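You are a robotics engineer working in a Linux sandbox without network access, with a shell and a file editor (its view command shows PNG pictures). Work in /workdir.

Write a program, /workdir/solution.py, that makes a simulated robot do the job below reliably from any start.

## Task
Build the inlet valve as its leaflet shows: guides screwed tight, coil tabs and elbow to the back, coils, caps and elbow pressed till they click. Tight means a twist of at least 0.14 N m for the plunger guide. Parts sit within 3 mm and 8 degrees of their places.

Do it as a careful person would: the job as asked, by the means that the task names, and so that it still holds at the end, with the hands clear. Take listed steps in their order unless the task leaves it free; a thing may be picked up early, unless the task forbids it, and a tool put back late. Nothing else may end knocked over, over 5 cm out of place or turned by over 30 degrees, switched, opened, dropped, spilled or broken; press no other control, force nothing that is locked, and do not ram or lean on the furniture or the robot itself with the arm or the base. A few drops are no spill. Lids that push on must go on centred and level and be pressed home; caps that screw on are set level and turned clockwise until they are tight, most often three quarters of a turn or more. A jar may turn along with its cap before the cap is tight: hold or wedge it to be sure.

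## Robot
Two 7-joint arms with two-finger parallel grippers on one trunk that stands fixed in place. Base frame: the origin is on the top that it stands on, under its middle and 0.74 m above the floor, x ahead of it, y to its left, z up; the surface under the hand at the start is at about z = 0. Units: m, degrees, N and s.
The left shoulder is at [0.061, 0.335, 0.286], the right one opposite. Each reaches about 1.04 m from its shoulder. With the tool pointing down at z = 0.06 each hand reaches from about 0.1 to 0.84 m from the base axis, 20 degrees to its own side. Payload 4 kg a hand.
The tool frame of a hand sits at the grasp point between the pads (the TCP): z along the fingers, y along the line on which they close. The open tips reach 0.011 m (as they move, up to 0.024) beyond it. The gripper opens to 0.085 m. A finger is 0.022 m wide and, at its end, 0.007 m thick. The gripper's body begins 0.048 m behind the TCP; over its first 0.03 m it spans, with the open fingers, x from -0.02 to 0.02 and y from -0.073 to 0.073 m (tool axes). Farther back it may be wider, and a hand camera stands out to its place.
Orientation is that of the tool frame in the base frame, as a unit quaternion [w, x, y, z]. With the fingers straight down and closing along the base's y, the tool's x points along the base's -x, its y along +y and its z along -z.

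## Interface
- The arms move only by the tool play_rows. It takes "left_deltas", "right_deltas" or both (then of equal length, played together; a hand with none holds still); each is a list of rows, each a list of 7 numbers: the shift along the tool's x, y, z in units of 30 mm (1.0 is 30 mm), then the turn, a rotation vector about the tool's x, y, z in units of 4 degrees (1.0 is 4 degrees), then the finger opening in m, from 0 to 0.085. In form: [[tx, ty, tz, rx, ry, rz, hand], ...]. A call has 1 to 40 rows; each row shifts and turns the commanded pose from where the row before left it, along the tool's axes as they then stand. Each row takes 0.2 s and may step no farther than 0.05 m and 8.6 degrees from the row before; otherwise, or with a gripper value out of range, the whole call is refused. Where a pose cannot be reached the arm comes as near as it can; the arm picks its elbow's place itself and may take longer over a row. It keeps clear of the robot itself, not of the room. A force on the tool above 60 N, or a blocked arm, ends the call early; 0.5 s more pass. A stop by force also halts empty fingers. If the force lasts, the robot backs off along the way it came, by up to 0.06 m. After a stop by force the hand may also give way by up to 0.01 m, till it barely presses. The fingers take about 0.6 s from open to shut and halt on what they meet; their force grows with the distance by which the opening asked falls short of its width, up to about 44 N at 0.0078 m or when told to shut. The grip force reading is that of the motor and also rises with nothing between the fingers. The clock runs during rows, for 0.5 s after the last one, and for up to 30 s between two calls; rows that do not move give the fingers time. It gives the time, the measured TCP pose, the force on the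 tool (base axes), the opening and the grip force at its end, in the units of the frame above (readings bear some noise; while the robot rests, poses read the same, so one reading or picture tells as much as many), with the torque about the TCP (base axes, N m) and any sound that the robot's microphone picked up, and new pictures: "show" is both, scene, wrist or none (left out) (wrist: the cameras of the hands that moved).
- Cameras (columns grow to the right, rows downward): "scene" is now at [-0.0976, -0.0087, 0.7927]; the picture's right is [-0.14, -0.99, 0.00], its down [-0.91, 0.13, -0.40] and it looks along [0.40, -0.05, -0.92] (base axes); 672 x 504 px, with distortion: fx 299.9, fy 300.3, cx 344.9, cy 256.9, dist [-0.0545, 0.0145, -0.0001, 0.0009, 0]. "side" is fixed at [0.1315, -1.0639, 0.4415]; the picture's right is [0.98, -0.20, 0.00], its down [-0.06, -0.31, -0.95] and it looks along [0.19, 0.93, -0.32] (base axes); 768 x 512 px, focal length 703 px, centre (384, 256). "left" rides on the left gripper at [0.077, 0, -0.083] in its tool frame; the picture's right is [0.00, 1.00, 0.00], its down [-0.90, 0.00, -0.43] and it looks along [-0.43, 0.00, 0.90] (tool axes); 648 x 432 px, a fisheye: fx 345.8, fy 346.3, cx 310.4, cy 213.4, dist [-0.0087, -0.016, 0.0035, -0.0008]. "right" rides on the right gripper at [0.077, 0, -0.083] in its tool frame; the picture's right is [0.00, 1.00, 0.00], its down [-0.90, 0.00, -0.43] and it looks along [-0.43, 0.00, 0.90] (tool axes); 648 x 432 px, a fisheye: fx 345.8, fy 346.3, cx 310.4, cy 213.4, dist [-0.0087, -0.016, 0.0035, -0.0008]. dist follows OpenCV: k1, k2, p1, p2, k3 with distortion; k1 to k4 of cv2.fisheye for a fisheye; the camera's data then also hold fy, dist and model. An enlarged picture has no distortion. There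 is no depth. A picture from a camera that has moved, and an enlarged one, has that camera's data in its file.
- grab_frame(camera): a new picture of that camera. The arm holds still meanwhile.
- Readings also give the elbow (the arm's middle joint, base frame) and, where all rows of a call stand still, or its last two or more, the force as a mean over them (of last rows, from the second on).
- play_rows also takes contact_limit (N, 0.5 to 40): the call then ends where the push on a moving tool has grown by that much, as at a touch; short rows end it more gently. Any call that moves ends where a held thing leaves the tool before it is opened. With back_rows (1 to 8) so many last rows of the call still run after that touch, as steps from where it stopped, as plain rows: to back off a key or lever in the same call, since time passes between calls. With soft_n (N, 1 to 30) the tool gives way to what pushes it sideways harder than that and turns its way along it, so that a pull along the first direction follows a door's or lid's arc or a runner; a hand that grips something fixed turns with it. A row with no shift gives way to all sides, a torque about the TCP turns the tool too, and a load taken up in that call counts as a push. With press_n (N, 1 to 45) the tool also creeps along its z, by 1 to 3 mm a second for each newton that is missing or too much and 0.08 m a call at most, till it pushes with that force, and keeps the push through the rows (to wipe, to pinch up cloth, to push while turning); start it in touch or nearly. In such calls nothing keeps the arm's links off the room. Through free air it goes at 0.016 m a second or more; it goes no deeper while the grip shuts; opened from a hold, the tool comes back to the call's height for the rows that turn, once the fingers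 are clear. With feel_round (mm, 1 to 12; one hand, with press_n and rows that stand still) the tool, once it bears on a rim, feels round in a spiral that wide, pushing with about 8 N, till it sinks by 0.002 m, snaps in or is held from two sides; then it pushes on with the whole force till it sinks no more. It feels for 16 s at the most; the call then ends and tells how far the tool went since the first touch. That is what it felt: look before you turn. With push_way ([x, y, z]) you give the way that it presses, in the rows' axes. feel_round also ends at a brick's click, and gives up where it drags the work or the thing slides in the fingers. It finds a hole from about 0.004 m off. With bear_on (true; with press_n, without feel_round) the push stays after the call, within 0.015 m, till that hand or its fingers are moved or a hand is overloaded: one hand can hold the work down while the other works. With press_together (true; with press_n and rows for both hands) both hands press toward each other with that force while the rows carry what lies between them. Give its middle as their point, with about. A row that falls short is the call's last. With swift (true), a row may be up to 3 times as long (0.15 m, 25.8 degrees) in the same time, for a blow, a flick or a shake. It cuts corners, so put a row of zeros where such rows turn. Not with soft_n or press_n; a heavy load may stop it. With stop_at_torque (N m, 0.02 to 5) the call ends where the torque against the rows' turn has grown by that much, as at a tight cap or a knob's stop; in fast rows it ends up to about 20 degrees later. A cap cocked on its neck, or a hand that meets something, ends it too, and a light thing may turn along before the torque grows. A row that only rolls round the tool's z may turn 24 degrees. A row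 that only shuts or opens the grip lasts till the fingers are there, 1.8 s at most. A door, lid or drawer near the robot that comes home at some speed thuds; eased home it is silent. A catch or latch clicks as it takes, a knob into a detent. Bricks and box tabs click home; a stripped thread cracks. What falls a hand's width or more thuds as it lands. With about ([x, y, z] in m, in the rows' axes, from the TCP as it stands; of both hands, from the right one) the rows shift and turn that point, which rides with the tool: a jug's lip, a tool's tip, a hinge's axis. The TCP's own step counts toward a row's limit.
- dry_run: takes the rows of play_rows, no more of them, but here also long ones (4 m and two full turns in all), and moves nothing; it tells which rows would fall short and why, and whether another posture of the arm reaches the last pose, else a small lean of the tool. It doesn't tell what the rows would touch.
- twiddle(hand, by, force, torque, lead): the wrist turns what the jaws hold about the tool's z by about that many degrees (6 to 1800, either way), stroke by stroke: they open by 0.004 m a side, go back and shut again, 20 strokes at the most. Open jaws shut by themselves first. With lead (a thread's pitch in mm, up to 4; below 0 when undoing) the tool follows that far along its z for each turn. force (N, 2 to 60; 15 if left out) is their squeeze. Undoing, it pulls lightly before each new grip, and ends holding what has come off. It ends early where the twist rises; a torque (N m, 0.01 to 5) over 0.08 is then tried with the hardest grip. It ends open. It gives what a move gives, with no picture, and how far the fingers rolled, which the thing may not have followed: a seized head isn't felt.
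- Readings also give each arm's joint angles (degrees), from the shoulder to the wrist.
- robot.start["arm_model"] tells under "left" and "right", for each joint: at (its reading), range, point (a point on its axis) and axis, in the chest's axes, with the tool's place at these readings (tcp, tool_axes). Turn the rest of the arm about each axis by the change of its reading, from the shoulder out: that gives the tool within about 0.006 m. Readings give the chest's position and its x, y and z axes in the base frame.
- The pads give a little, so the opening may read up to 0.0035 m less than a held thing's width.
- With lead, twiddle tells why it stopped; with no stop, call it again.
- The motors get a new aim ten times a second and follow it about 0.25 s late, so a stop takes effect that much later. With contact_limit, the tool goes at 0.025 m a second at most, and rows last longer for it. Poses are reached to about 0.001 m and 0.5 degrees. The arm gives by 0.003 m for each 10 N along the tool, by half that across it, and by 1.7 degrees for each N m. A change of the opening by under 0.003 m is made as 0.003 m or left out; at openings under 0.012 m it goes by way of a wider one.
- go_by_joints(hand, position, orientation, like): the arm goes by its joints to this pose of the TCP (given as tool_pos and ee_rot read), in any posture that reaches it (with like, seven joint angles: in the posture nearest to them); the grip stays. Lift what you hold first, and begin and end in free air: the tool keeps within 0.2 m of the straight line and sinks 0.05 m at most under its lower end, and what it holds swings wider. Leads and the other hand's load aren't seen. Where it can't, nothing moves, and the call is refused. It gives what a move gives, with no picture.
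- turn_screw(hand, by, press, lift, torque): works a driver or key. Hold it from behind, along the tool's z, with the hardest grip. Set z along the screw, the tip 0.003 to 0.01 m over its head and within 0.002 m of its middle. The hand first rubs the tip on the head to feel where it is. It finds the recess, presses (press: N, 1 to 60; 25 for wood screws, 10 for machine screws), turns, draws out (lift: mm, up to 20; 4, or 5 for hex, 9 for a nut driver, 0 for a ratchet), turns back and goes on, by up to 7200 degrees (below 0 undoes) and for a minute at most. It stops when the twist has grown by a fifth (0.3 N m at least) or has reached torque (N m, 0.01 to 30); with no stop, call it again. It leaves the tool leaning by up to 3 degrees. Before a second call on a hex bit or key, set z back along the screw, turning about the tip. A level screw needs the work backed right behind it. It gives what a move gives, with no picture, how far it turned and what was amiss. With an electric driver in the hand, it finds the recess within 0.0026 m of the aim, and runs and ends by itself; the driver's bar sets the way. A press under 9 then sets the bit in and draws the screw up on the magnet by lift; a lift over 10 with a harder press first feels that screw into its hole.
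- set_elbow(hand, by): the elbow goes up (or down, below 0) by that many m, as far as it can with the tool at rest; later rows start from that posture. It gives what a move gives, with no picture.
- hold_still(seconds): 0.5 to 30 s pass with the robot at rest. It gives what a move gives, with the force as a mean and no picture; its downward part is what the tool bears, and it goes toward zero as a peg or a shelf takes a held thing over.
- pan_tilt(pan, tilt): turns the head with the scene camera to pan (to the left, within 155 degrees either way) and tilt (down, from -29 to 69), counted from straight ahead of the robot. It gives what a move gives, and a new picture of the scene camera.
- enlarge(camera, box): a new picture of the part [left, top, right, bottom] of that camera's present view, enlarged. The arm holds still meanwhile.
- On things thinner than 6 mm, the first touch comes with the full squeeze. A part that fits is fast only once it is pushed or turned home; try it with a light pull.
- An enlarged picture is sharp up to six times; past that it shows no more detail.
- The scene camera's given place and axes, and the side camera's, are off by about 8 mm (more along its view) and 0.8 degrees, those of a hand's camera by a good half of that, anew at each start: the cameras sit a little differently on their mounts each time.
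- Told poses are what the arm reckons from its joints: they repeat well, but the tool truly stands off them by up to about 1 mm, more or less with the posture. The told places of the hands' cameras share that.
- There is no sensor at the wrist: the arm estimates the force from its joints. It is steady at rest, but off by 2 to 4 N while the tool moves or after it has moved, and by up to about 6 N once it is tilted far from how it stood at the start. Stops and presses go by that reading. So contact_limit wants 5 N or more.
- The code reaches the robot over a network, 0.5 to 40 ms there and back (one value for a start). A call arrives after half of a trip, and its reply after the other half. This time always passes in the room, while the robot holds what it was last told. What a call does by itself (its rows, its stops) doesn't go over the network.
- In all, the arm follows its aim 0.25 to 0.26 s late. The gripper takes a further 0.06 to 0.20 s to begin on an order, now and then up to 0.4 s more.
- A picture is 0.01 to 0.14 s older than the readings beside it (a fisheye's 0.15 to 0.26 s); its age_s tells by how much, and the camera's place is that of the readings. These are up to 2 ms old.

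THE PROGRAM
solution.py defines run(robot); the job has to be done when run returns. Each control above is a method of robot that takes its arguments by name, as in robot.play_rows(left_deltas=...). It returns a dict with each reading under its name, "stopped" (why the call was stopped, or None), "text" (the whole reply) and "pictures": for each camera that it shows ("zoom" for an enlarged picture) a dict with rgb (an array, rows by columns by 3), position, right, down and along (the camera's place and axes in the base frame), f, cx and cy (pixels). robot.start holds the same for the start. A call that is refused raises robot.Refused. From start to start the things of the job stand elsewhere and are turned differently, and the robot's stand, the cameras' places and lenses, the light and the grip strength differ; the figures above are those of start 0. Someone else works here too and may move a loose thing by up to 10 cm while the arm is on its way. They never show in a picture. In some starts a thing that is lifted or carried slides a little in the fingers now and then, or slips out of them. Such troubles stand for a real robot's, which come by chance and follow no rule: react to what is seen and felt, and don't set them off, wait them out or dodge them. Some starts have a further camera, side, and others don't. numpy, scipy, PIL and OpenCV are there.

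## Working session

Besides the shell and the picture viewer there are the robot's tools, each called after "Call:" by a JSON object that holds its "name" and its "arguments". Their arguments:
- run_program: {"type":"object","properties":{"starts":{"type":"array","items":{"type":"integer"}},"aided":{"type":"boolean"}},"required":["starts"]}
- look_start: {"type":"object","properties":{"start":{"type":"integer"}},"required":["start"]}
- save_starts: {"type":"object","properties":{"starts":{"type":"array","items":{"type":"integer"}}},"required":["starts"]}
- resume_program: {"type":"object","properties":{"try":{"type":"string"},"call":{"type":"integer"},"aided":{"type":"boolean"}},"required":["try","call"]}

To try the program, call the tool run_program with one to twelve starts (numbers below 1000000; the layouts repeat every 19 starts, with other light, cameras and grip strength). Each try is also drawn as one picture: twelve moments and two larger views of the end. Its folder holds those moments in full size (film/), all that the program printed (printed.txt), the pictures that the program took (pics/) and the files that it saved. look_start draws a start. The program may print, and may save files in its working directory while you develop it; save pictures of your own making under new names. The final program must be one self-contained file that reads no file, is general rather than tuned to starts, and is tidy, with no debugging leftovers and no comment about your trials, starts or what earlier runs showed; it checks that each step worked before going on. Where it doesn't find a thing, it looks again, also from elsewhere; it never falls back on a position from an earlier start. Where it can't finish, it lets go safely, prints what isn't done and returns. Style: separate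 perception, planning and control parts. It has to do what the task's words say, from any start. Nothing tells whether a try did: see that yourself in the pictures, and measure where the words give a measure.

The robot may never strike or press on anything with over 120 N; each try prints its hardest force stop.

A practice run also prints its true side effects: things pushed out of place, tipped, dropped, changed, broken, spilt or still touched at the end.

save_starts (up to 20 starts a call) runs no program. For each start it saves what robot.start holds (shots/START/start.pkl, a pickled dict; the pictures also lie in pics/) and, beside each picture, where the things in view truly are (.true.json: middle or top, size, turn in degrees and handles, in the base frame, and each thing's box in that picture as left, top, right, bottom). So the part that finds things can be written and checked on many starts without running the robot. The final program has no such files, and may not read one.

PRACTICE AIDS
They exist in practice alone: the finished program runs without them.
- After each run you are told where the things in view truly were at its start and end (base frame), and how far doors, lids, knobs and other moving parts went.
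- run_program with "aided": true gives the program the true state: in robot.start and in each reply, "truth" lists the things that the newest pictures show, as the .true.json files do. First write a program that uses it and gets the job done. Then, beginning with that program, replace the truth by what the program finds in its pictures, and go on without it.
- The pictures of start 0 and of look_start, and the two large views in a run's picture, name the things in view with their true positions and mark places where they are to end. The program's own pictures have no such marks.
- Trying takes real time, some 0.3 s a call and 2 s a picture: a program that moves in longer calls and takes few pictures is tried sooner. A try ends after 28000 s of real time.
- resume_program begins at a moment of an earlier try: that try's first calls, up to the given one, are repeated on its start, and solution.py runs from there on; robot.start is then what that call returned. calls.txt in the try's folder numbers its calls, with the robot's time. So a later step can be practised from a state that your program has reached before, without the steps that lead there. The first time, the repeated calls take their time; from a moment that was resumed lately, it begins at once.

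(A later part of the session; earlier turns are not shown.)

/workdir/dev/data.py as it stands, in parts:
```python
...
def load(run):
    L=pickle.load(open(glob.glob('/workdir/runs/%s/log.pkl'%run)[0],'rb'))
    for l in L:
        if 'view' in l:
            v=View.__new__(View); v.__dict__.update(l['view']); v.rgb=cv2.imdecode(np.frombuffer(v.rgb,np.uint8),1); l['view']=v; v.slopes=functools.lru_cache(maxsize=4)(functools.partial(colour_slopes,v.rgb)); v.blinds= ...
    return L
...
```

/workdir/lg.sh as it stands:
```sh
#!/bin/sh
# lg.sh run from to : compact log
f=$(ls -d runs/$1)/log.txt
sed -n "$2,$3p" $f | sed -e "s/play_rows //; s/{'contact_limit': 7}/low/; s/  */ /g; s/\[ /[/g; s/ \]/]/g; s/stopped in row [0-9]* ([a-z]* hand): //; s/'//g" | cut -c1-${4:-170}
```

View /workdir/pics/a.png

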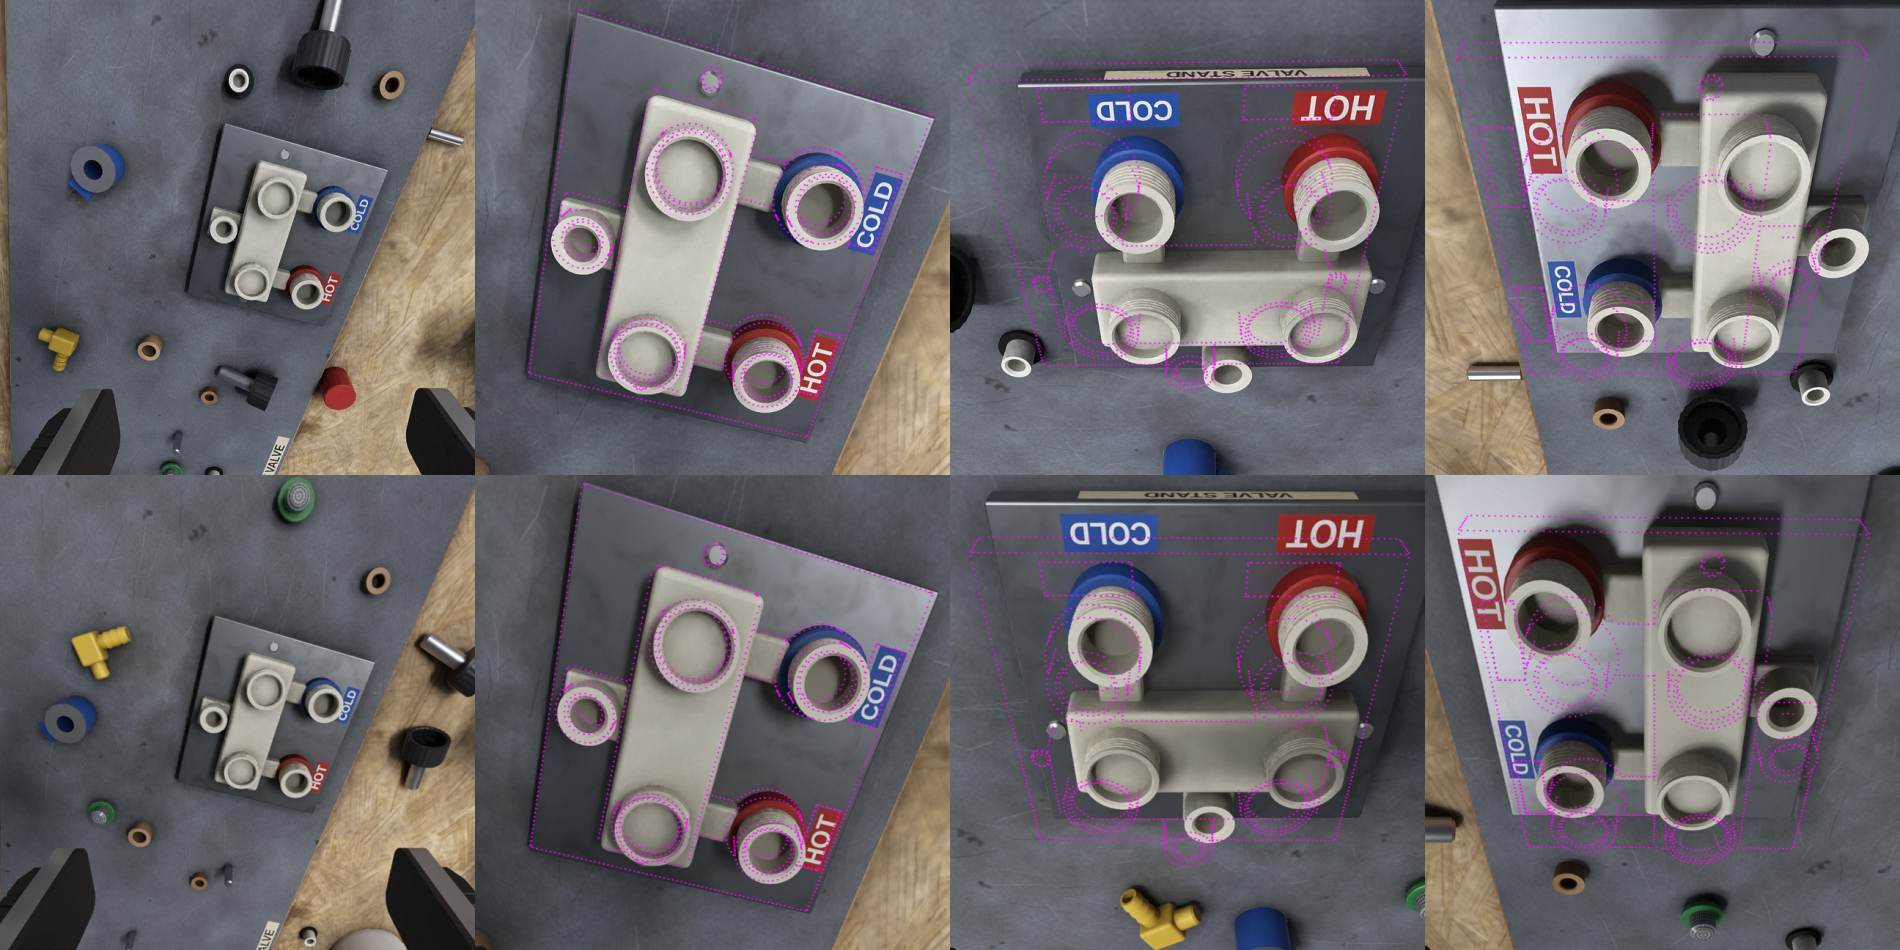

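```bash
cd /workdir && wc -l runs/023_start41/log.txt; ./lg.sh 023_start41 4 400 150 | grep -v "^.\{11\} *valve\|Traceback" | head -190
```

```text
234 runs/023_start41/log.txt
 26.5 2 calibrate [-3.4 -1.2 4.5 0.1 0.2 0.] valve@[270.9 19.6 34.] tilt 0 hd 0 sup 0.58 sh 0.00
 68.9 3 calibrate [2.7 1.3 -3.1 0.3 -0.5 0.7] valve@[271.1 18.6 34.] tilt 0 hd -0 sup 0.41 sh 0.00
 81.8 13 stock wanting {}
 81.8 13 === DO elbow (outlet) attempt 0 call 60
 110.6 22 study v[15, 16] elbow@[366.7 278.2 20.] tilt 89 hd -47 sup 0.58 sh 0.59
 110.6 69 plan right final False lean 1/0 open 57.2/57.2 cost 5.7 goal [394.1 180.4 19.2] grip [11.6 -16.9 25.] TRUE [367. 279. 20.] tilt 90 yaw -60.0
 119.9 69 hoverfit v[17] [-0. -0.1 0.] 0.69 was 0.58
 125.9 69 #77 r low [372.3 283.3 36.9] F [1.3 -1. -0.4] Tz -0.07 w 57.1 g 0.0 
 128.2 69 grip 32.2 -> 41.1 g 49.9 F [1.3 -0.2 -0.6] Tz -0.09
 133.4 69 load v[18] [-0.4 0.2 -0.4] 1 0.6 true-it [2. 0.5 -0.4] tilt 91/91
 139.6 69 #87 r low [400.8 207.3 36.8] F [-0.3 -0.5 0.8] Tz 0.06 w 41.1 g 50.0 
 140.8 69 grip 57.2 -> 56.8 g 0.1 F [0. -0.4 -1.2] Tz 0.01
 152.0 70 study v[19, 20] elbow@[402. 199.9 20.7] tilt 90 hd 10 sup 0.32 sh 0.59
 152.0 70 plan left final True lean 60/30 open 57.2/57.2 cost 3.8 goal [319.1 18.4 36.] grip [11.6 -14.2 37.5] TRUE [402. 201. 20.] tilt 90 yaw 180.0
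 159.0 70 dry left hand would fall short: row 11, 12, 13, 14, 15, 16, 17, 18, 19, 20, 21 (row 11: joint 4 at its end (1 is at the shoulder); short by 
 170.8 70 hoverfit v[21] [0.2 1.2 0.] 0.74 was 0.32
 176.8 70 #110 l low [398. 220.8 35.3] F [-2.8 0.9 4.7] Tz 0.36 w 57.1 g 0.0 
 178.8 70 grip 32.2 -> 41.7 g 50.2 F [-3.2 0.4 3.8] Tz 0.52
 180.1 70 dry left hand would fall short: row 3, 4, 5, 6, 7, 8, 9, 10, 11, 12, 13 (row 3: joint 6, 7 at its end (1 is at the shoulder); short by 0.011
 196.8 71 load v[22] [-0. 0.1 -0.] 0 0.61 true-it [-0.3 -0.2 0.5] tilt 1/1
 196.8 71 valve v[22] [-0.2 0. -0.3 0.5] 0.54
 203.1 71 #123 l low [330.7 4.8 81.8] F [-1.5 1.7 2.9] Tz -0.16 w 41.7 g 50.1 STOP the force on the tool changed by as much 
 220.4 71 #124 l {press_n: 9, feel_round: 3} [332.3 3.9 78.2] F [-4.2 1.1 2.3] Tz -0.24 w 41.7 g 50.2 
 220.4 71 valve v[23] [0.3 -0.1 0.3 -0.5] 0.47
 220.4 71 load v[23] [-0.2 -0. -0.1] 0 0.6 true-it [-1. 0.4 1.] tilt 4/3
 220.4 71 misfit [0.7 5.8] [2.7 0.4]
 222.2 71 grip 57.2 -> 56.8 g 0.1 F [-0.3 -1.1 0.6] Tz -0.08
 241.8 71 valve v[24] [-0.4 0.9 0.4 0.4] 0.56
 241.8 72 valve v[25] [-0.5 0.9 0.4 0.2] 0.5
 241.8 72 seated v[24, 25] elbow@[330.9 19.2 58.8] tilt 4 hd 2 sup 0.55 sh 0.54 TRUE [331. 20. 58.] tilt 4 yaw -88.0
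 241.8 72 misfit [0.3 6.] [4.1 2.3]
 250.0 72 valve v[26] [0. 0.1 0.2 -0.2] 0.53
 255.7 72 #142 l low [318.9 19.3 99.9] F [-2.2 1. 4.4] Tz 0.14 w 0.0 g 40.8 STOP the force on the tool changed by as much 
 258.0 72 #143 l {press_n: 18} [318.7 18.9 99.5] F [-4.8 3.3 19.4] Tz 0.05 w 0.0 g 41.2 
 260.3 72 #144 l {press_n: 30} [318.8 19. 97.7] F [-5.9 5.4 30.6] Tz 0.03 w 0.0 g 40.5 
 262.6 72 #145 l {press_n: 45} [317.9 20.1 92.8] F [-8.5 11.2 44.9] Tz 0.01 w 0.0 g 41.3 HEARD snap 
 272.5 73 valve v[27] [0.2 -0. -0.7 0.4] 0.58
 272.5 73 valve v[28] [0.2 -0.4 -0.3 0.3] 0.55
 272.5 73 seated v[27, 28] elbow@[330.7 19.6 52.5] tilt 0 hd 2 sup 0.61 sh 0.56 TRUE [331. 20. 52.] tilt 1 yaw -88.0
 272.5 73 misfit [0.3 -0.4] [0.3 2.1]
 272.5 73 === DO diaphragm (red seat) attempt 0 call 153
 294.9 74 study v[29, 30] diaphragm@[345.8 -249.6 18.5] tilt 0 hd -0 sup 0.62 sh 0.52
 294.9 75 plan left final True lean 0/0 open 29.8/29.8 cost 2.5 goal [286.8 53.3 51.4] grip [0. 0. 31.5] TRUE [346. -249. 19.] tilt 0 yaw 145.0
 304.2 75 hoverfit v[31] [-0.4 0.3 0.] 0.74 was 0.62
 310.2 75 #171 l low [346.5 -249.9 42.6] F [-0.6 3.3 1.9] Tz 0.09 w 29.9 g 0.0 
 311.5 75 grip 11.3 -> 13.9 g 14.9 F [-0.7 3.1 1.8] Tz 0.1
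 317.2 75 load v[32] [-0.9 0.2 -0.6] 0 0.72 true-it [0.2 -0.2 0.9] tilt 0/0
 317.2 75 valve v[32] [-0.1 0.2 0. -0.1] 0.6
 323.4 75 #181 l low [287.5 53.2 82.5] F [-1.7 0.5 2.9] Tz 0.08 w 13.9 g 19.8 
 323.4 75 valve v[33] [0. -0.2 -0. -0.1] 0.57
 323.4 75 load v[33] [-0.1 0.4 -0.1] 0 0.67 true-it [0.1 -0.8 0.2] tilt 0/0
 323.4 75 misfit [0.6 0.3] [0.3 0.]
 325.3 75 grip 29.8 -> 29.9 g 0.0 F [-1.4 -0.5 3.8] Tz 0.11
 335.7 76 valve v[34] [0.1 0.2 0.2 0.] 0.56
 335.7 76 valve v[35] [-0.2 0.4 -0.1 0.] 0.58
 335.7 76 seated v[34, 35] diaphragm@[286.6 53.6 59.7] tilt 1 hd 0 sup 0.60 sh 0.37 TRUE [287. 54. 59.] tilt 0 yaw 145.0
 335.7 76 misfit [0.1 0.7] [0.5 0.]
 335.7 76 === DO diaphragm (blue seat) attempt 0 call 190
 345.8 76 study v[36, 37] diaphragm@[164.4 -65.7 7.5] tilt 0 hd -0 sup 0.62 sh 0.40
 345.8 77 plan left final True lean 0/0 open 29.8/29.8 cost 2.5 goal [286.8 -14.5 51.5] grip [0. 0. 31.5] TRUE [165. -65. 8.] tilt 0 yaw -124.0
 357.8 77 hoverfit v[38] [1.4 0.4 0.] 0.74 was 0.62
 363.6 77 #206 l low [165.6 -65.7 31.3] F [-0.5 0.8 3.8] Tz 0.07 w 29.9 g 0.1 
 364.9 77 grip 11.3 -> 13.9 g 15.3 F [-0.8 0.4 2.8] Tz 0.1
 369.4 77 load v[39] [-0.2 -0.3 -0.2] 1 0.62 true-it [1.2 0.9 -0.2] tilt 1/1
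 369.4 77 valve v[39] [0. -0.2 0.2 0.1] 0.62
 375.6 77 #216 l low [286.8 -13.9 82.] F [-1.5 2.1 2.4] Tz 0.06 w 13.9 g 19.5 
 375.6 77 valve v[40] [-0.1 -0. -0.5 0.1] 0.59
 375.6 77 load v[40] [0.1 -0.2 0.1] 0 0.64 true-it [0.2 0.5 -0.8] tilt 1/0
 375.6 77 misfit [0.3 -0.5] [0.2 0.]
 377.5 77 grip 29.8 -> 29.9 g 0.1 F [-1. 0.8 2.] Tz 0.07
 386.5 78 valve v[41] [-0.1 0.1 0.6 -0.] 0.58
 386.5 78 valve v[42] [0.1 -0.2 0. -0.] 0.51
 386.5 78 seated v[41, 42] diaphragm@[286.5 -14.4 59.4] tilt 1 hd 0 sup 0.53 sh 0.40 TRUE [287. -14. 59.] tilt 0 yaw -123.0
 386.5 78 misfit [0.4 0.5] [1.2 0.]
 386.5 78 === DO plunger (red seat) attempt 0 call 225
 403.4 79 study v[43, 44] plunger@[263.3 -269.6 26.] tilt 0 hd 0 sup 0.47 sh 0.41
 403.4 79 plan left final True lean 0/0 open 24.0/24.0 cost 0.3 goal [286.7 53.3 58.5] grip [0. 0. 34.8] TRUE [264. -269. 26.] tilt 0 yaw -109.0
 408.8 79 hoverfit v[45] [1.1 0. 0.] 0.81 was 0.47
 414.8 79 #242 l low [264. -268.7 46.] F [-1. -0.3 1.] Tz 0.0 w 24.0 g 0.1 
 416.3 79 grip -1.0 -> 8.0 g 50.9 F [-3.3 0. 0.1] Tz 0.04
 421.7 80 load v[46] [-0.4 -0.3 -0.3] 0 0.46 true-it [1.1 0.4 -0.6] tilt 0/0
 421.7 80 valve v[46] [0.3 0.1 0.4 -0.1] 0.54
 428.2 80 #252 l low [286.6 53.4 92.6] F [-1.9 0.3 1.5] Tz 0.13 w 8.0 g 50.5 
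 428.2 80 valve v[47] [0.1 -0. -0.1 0.] 0.53
 428.2 80 load v[47] [0.1 -0.1 0.1] 0 0.48 true-it [0.9 1.1 -0.] tilt 0/0
 428.2 80 misfit [0.6 -0.8] [0.2 0.]
 430.2 80 grip 24.0 -> 24.5 g 0.0 F [-2. 0.5 1.6] Tz 0.14
 439.5 80 valve v[48] [-0.6 -0.3 -0.1 0.] 0.55
 439.5 81 valve v[49] [-0.3 -0.3 -0.2 0.] 0.5
 439.5 81 seated v[48, 49] plunger@[286.4 53.1 73.7] tilt 2 hd 0 sup 0.33 sh 0.16 TRUE [286. 54. 73.] tilt 0 yaw -109.0
 439.5 81 misfit [0.3 0.1] [1.7 0.]
 439.5 81 === DO plunger (blue seat) attempt 0 call 261
 447.6 82 study v[50, 51] screen@[386.5 49. 21.] tilt 0 hd -0 sup 0.51 sh 0.40; plunger@[393.5 107.2 26.] tilt 0 hd 0 sup 0.59 sh 0.42
 447.6 82 plan left final True lean 0/0 open 24.0/24.0 cost 0.3 goal [286.8 -14.9 58.6] grip [0. 0. 34.8] TRUE [394. 108. 26.] tilt 0 yaw 83.0
 453.3 82 hoverfit v[52] [-0.3 0.5 0.] 0.8 was 0.59
 459.6 82 #276 l low [393.5 107.5 44.7] F [0.4 1.8 1.] Tz 0.11 w 24.5 g 0.0 
 461.1 82 grip -1.0 -> 8.0 g 50.8 F [0.4 1.5 1.] Tz 0.11
 467.0 82 load v[53] [-0.6 -0. -0.5] 0 0.42 true-it [1.5 -0.5 -0.2] tilt 1/0
 467.0 83 valve v[53] [-0.3 0.1 0.4 0.] 0.52
 473.6 83 #286 l low [286.9 -15.5 92.2] F [-1.7 1.1 4.] Tz 0.13 w 8.0 g 50.8 
 473.6 83 valve v[54] [0.3 0.2 -0.2 -0.1] 0.55
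 473.6 83 load v[54] [0.1 -0.4 0.1] 0 0.53 true-it [0.6 -0.1 -0.2] tilt 1/0
 473.6 83 misfit [0.6 -1.] [0.2 0.]
 475.4 83 grip 24.0 -> 24.5 g 0.0 F [-1.9 0.6 3.5] Tz 0.13
 486.1 83 valve v[55] [0.2 -0.1 -0.4 -0.1] 0.58
 486.1 83 valve v[56] [-0.8 0. -0.5 0.1] 0.5
 486.1 84 seated v[55, 56] plunger@[286.6 -14.8 73.5] tilt 2 hd 0 sup 0.62 sh 0.21 TRUE [287. -15. 73.] tilt 0 yaw 83.0
 486.1 84 DOUBT plunger (red seat)
 486.1 84 misfit [0.4 0.2] [2. 0.]
 486.1 84 === DO plunger (red seat) attempt 0 call 295
 495.5 84 valve v[57] [0.5 -0.1 0.2 0.] 0.53
 495.5 84 valve v[58] [0.4 -0.2 0.2 0.1] 0.55
 495.5 84 seated v[57, 58] plunger@[286.4 53.2 73.4] tilt 1 hd 0 sup 0.41 sh 0.20 TRUE [286. 54. 73.] tilt 0 yaw -109.0
 495.5 84 misfit [0.1 -0.1] [1. 0.]
 502.1 85 valve v[59] [-0.3 0.2 -0. -0.1] 0.55
 502.1 85 valve v[60] [0.2 -0.2 0.1 -0.1] 0.51
 502.1 85 seated v[59, 60] plunger@[286.6 53.3 73.5] tilt 2 hd 0 sup 0.34 sh 0.16 TRUE [286. 54. 73.] tilt 0 yaw -109.0
 502.1 85 misfit [0.4 0.] [1.8 0.]
 502.1 85 === DO guide (red seat) attempt 0 call 307
 511.3 86 study v[61, 62] guide@[113.8 -160.7 13.8] tilt 106 hd -60 sup 0.52 sh 0.45
 511.3 88 plan left final False lean 1/1 open 29.1/29.1 cost 6.2 goal [248.7 -210.4 32.7] grip [-16.4 0. 35.1] TRUE [115. -160. 14.] tilt 106 yaw -139
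 519.8 88 hoverfit v[63] [-0.2 0.6 0.] 0.5 was 0.52
 526.4 88 #322 l low [108.6 -151.2 27.9] F [-0.3 4. -0.2] Tz 0.12 w 29.6 g 0.1 
 528.1 88 grip 4.1 -> 13.3 g 45.1 F [0. 3.2 1.4] Tz 0.22
 533.2 88 load v[64] [-0.1 0.3 -0.1] 1 0.5 true-it [0.1 -0.7 -0.1] tilt 106/107
 539.4 88 #332 l low [214. -197.4 39.] F [-2.2 1.9 4.8] Tz 0.22 w 12.8 g 45.1 
 540.7 88 grip 29.1 -> 28.7 g 0.0 F [-2.1 -1. 1.5] Tz 0.03
 549.5 89 study v[65, 66] guide@[223.5 -201.7 24.9] tilt 105 hd -20 sup 0.47 sh 0.43
 549.5 89 plan left final False lean 35/70 open 29.1/29.1 cost 5.2 goal [222.5 -200.8 11.] grip [-19.2 0.1 42.2] TRUE [224. -201. 25.] tilt 106 yaw -9
 561.0 89 hoverfit v[67] [0.7 0.1 0.] 0.55 was 0.47
 567.7 89 #348 l low [207. -195.4 40.1] F [-0.1 1.8 0.3] Tz -0.1 w 28.7 g 0.0 
 569.0 89 grip 4.1 -> 13.3 g 41.7 F [-1.2 1.6 2.] Tz -0.11
 581.8 89 load v[68] [-0.6 -0.4 -0.5] 0 0.81 true-it [-0.3 -0.2 0.4] tilt 0/0
 587.8 89 #359 l low [225.5 -182.2 53.6] F [-2.5 0.9 4.8] Tz 0.5 w 13.3 g 42.2 
 589.0 89 grip 29.1 -> 29.2 g 0.0 F [-1.3 -1.2 2.7] Tz 0.31
 603.2 91 study v[69, 70] guide@[221.8 -202.3 40.] tilt 0 hd -100 sup 0.46 sh 0.55
 603.2 92 plan left final True lean 0/0 open 29.1/29.1 cost 0.1 goal [286.7 53.3 48.9] grip [0. 0. 51.5] TRUE [222. -202. 40.] tilt 0 yaw -47.0
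 618.2 92 hoverfit v[71] [-0.6 -0.1 0.] 0.58 was 0.46
 624.9 92 #377 l low [220.8 -202.5 62.8] F [0.4 1. 1.2] Tz -0.01 w 29.2 g 0.1 
 626.3 92 grip 4.1 -> 13.3 g 38.6 F [-0.4 0. 2.6] Tz 0.06
 632.4 92 load v[72] [0.5 -0.1 0.3] 1 0.65 true-it [0.5 -0.3 -0.2] tilt 0/0
 632.4 92 valve v[72] [-0.2 -0. -0.1 -0.1] 0.52
 638.5 92 #385 l low [286. 53. 105.6] F [-1.7 0.4 0.1] Tz 0.08 w 13.3 g 38.7 STOP the force on the tool changed by as muc 
 638.5 92 valve v[73] [0. -0. -0.3 0.1] 0.64
 638.5 92 load v[73] [0.3 0.2 0.2] 1 0.66 true-it [0.8 -0.1 -0.4] tilt 0/1
 638.5 92 misfit [0.5 5.1] [0.9 0.]
 640.2 92 grip 29.1 -> 28.7 g 0.1 F [-1.5 1.2 1.9] Tz 0.11
 648.2 93 valve v[74] [-0.1 0.3 0.2 -0.1] 0.55
 654.1 93 #394 l low [286.2 53.9 106.8] F [-2.5 1.6 -0.3] Tz 0.04 w 21.9 g 0.1 
 655.4 93 grip 10.1 -> 13.3 g 16.5 F [-1.8 1.5 0.6] Tz 0.04
 659.7 93 #396 l {press_n: 6, stop_at_torque: 0.3} [287.2 54.3 106.3] F [-0.3 0.7 3.9] Tz 0.0 w 13.3 g 16.5 
 720.2 93 #397 l twiddle {by: 1260, force: 20, torque: 0.15, lead: 1.5} [286.8 54.5 102.7] F [1. 3. 1.6] Tz 0.06 w 20.1 g 0.0 rolled 860.0
 744.9 93 #398 l twiddle {by: 1260, force: 20, torque: 0.15, lead: 1.5} [286.5 54. 102.4] F [0.8 1.9 1.3] Tz 0.18 w 20.1 g 0.0 STOP the twist at the w
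 746.3 93 grip 25.1 -> 24.8 g 0.0 F [0.9 1.9 1.5] Tz 0.18
 756.0 93 valve v[75] [-0. 0. 0.5 0.1] 0.61
 763.9 93 #408 l low [286.1 53.2 77.7] F [-0.9 1.8 -0.2] Tz 0.04 w 44.0 g 0.1 
 768.5 93 grip 29.9 -> 34.3 g 25.0 F [1. 1.9 3.3] Tz 0.29
 772.0 93 grip 43.4 -> 44.0 g 0.1 F [-1.2 -0.1 -0.4] Tz -0.03
 777.0 93 grip 29.9 -> 34.8 g 24.3 F [1.1 3.8 2.5] Tz 0.1
 780.6 93 grip 43.4 -> 44.0 g 0.0 F [-0.8 1.2 1.8] Tz 0.14
 785.5 93 grip 29.9 -> 34.3 g 24.9 F [-0.9 4. 3.] Tz 0.07
 789.1 93 grip 43.4 -> 44.0 g 0.0 F [0. 1.6 1.6] Tz 0.07
 797.4 94 valve v[76] [0.5 0.1 -0.2 0.1] 0.57
 797.4 94 valve v[77] [-0. -0.3 0.3 0.2] 0.55
 797.4 94 seated v[76, 77] guide@[286.4 53.3 79.1] tilt 0 hd 0 sup 0.56 sh 0.44 TRUE [287. 54. 78.] tilt 0 yaw -52.0
 797.4 94 misfit [0.5 0.8] [0.4 0.]
 797.4 94 === DO guide (blue seat) attempt 0 call 433
 806.0 95 study v[78, 79] guide@[153.1 229.7 14.2] tilt 107 hd -135 sup 0.60 sh 0.44
 806.0 96 plan left final False lean 57/50 open 51.4/51.4 cost 6.9 goal [222.5 259.2 11.] grip [-13.2 0.3 25.8] TRUE [154. 230. 14.] tilt 107 yaw 50.0
 814.7 96 #441 l {} [169.4 230.9 96.8] F [-2.4 -0.1 2.2] Tz 0.34 w 52.0 g 0.0 STOP the arm was blocked (upper arm on somet 
 814.7 96 !!! SETBACK the left arm was stopped on its way: the arm was blocked (upper arm on something outside); the commanded pose is now the measure
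 816.4 96 === DO guide (blue seat) attempt 1 call 442
 828.4 96 valve v[80] [-0.4 0. -0.2 -0.1] 0.52
 828.4 96 valve v[81] [-0. 0.1 -0.3 -0.2] 0.55
 828.4 96 seated v[80, 81] None TRUE [287. 54. 78.] tilt 0 yaw -52.0
 838.4 98 study v[82, 83] guide@[153.2 229.8 14.2] tilt 107 hd -135 sup 0.52 sh 0.46
 838.4 98 plan left final False lean 57/50 open 51.4/51.4 cost 7.3 goal [222.5 259.2 11.] grip [-13.2 0.4 25.8] TRUE [154. 230. 14.] tilt 107 yaw 50.0
 838.4 98 dry row 5, 6, 7, 8, 9, 10, 11, 12, 13 (row 5: joint 4 at its end (1 is at the shoulder); short by 0.004 m and 6.0 degrees; a J [59.5 27. -17
 838.4 98 dry row 13, 14, 15, 16, 17, 18, 19, 20, 21, 22, 23, 24, 25, 26 (row 13: joint 4 at its end (1 is at the shoulder); short by J [59.5 27. -17.
 838.4 98 dry row 5, 6, 7, 8, 9, 10, 11, 12, 13 (row 5: joint 4 at its end (1 is at the shoulder); short by 0.002 m and 4.0 degrees; a J [59.5 27. -17
 838.4 98 dry row 13, 14, 15, 16, 17, 18, 19, 20, 21, 22, 23, 24, 25, 26 (row 13: joint 4 at its end (1 is at the shoulder); short by J [59.5 27. -17.
 853.8 99 hoverfit v[84] [1.2 0.4 0.] 0.79 was 0.52
 858.5 99 #468 l low [155.6 230.9 27.9] F [-2.7 1. 5.2] Tz 0.57 w 52.0 g 0.0 
 860.4 99 grip 26.4 -> 34.8 g 49.6 F [-2.8 1.4 5.6] Tz 0.68
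 868.3 99 load v[85] [0.8 0.1 0.7] 1 0.66 true-it [0.2 -0.8 0.7] tilt 1/1
 884.1 99 #479 l low [383.6 160.2 54.2] F [2.3 0.9 0.8] Tz 0.05 w 34.8 g 49.3 STOP the force on the tool changed by as muc 
 885.4 99 grip 51.4 -> 51.7 g 0.0 F [-0.1 0.8 1.4] Tz 0.25
 File "solution.py", line 2427, in run
 try: real_run(robot)
 ~~~~~~~~^^^^^^^
```

```bash
cd /workdir && python3 - <<'E'
import pickle,numpy as np
np.set_printoptions(precision=3,suppress=True)
S=pickle.load(open('runs/023_start41/states.pkl','rb'))
for s in S:
    r=s['readings']; print(s['m'][:60]); print({k:v for k,v in r.items() if k.startswith('left') or 'right_tool' in k or 'right_el' in k}); print(s['goal']); print(r['text'][:400])
E
grep -n "dry" runs/023_start41/log.txt | cut -c1-420; ls runs/023_start41/film; sed -n 438,444p runs/023_start41/calls.txt
```

```text
the left arm was stopped on its way: stopped in row 22 (left
{'left_tool_pos': [0.1694, 0.2309, 0.0968], 'left_ee_rot': [0.318, 0.745, -0.587, 0.008], 'left_ft_force': [-2.4, -0.1, 2.2], 'left_wrist_torque': [0.03, -0.49, 0.34], 'left_width': 0.052, 'left_grasp_force': 0.0, 'left_joint angles': [-60.6, 70.6, -87.3, 145.1, 47.2, 49.5, 10.8], 'left_elbow': [0.2441, 0.68, 0.431], 'right_tool_pos': [0.3601, -0.4678, 0.4804], 'right_elbow': [0.0559, -0.3371, 0.7069], "left joints allow a turn about the tool's z of": [190.0, -260.0], 'left_mean force': [-0.42, 1.63, 1.98], 'left hand would fall short': 'row 3, 4, 5, 6, 7, 8, 9, 10, 11, 12, 13 (row 3: joint 6, 7 at its end (1 is at the shoulder); short by 0.011 m and 4.0 degrees; another posture of the arm reaches the last pose)', 'left hand out of reach, approached as far as the arm can': 'row 1'}
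('left', array([[-0.347, -0.767, -0.54 ,  0.154],
       [-0.415,  0.642, -0.645,  0.23 ],
       [ 0.841, -0.   , -0.541,  0.068],
       [ 0.   ,  0.   ,  0.   ,  1.   ]]))
t: 814.7
left_tool_pos: [0.1694, 0.2309, 0.0968]
left_ee_rot: [0.318, 0.745, -0.587, 0.008]
left_ft_force: [-2.4, -0.1, 2.2]
left_wrist_torque: [0.03, -0.49, 0.34]
left_width: 0.052
left_grasp_force: 0.0
left_joint angles: [-60.6, 70.6, -87.3, 145.1, 47.2, 49.5, 10.8]
left_elbow: [0.2441, 0.68, 0.431]
right_tool_pos: [0.3601, -0.4678, 0.4804]
right_ee_rot: [0.041, 0.792, 0.608, 0.02]
right_ft_forc
3:   5.7    0   dry every row is in reach J [-29.3   0.   -4.2  75.    0.   99.9 100.2]
18: 159.0   70   dry left hand would fall short: row 11, 12, 13, 14, 15, 16, 17, 18, 19, 20, 21 (row 11: joint 4 at its end (1 is at the shoulder); short by 0.004 m and 2.0 degrees; another posture of the arm reaches the last pose) J [ 10.5  -1.1  35.3  76.    0.4 100.  -85.3]
22: 180.1   70   dry left hand would fall short: row 3, 4, 5, 6, 7, 8, 9, 10, 11, 12, 13 (row 3: joint 6, 7 at its end (1 is at the shoulder); short by 0.011 m and 4.0 degrees; another posture of the arm reaches the last pose) J [ -15.    56.5   18.3  128.9  -78.3   74.6 -169.6]
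181: 838.4   98   dry row 5, 6, 7, 8, 9, 10, 11, 12, 13 (row 5: joint 4 at its end (1 is at the shoulder); short by 0.004 m and 6.0 degrees; a J [ 59.5  27.  -17.1 127.8  16.7  60.5   0.1]
182: 838.4   98   dry row 13, 14, 15, 16, 17, 18, 19, 20, 21, 22, 23, 24, 25, 26 (row 13: joint 4 at its end (1 is at the shoulder); short by  J [ 59.5  27.  -17.1 127.8  16.7  60.5   0.1]
183: 838.4   98   dry row 5, 6, 7, 8, 9, 10, 11, 12, 13 (row 5: joint 4 at its end (1 is at the shoulder); short by 0.002 m and 4.0 degrees; a J [ 59.5  27.  -17.1 127.8  16.7  60.5   0.1]
184: 838.4   98   dry row 13, 14, 15, 16, 17, 18, 19, 20, 21, 22, 23, 24, 25, 26 (row 13: joint 4 at its end (1 is at the shoulder); short by  J [ 59.5  27.  -17.1 127.8  16.7  60.5   0.1]
00_0s.png
01_26s.png
02_67s.png
03_97s.png
04_133s.png
05_189s.png
06_253s.png
07_357s.png
08_446s.png
09_551s.png
10_802s.png
11_892s.png
438 806.0 s play_rows
439 806.2 s enlarge
440 807.8 s dry_run
441 814.7 s play_rows
442 816.4 s play_rows
443 816.6 s dry_run
444 820.1 s play_rows
```

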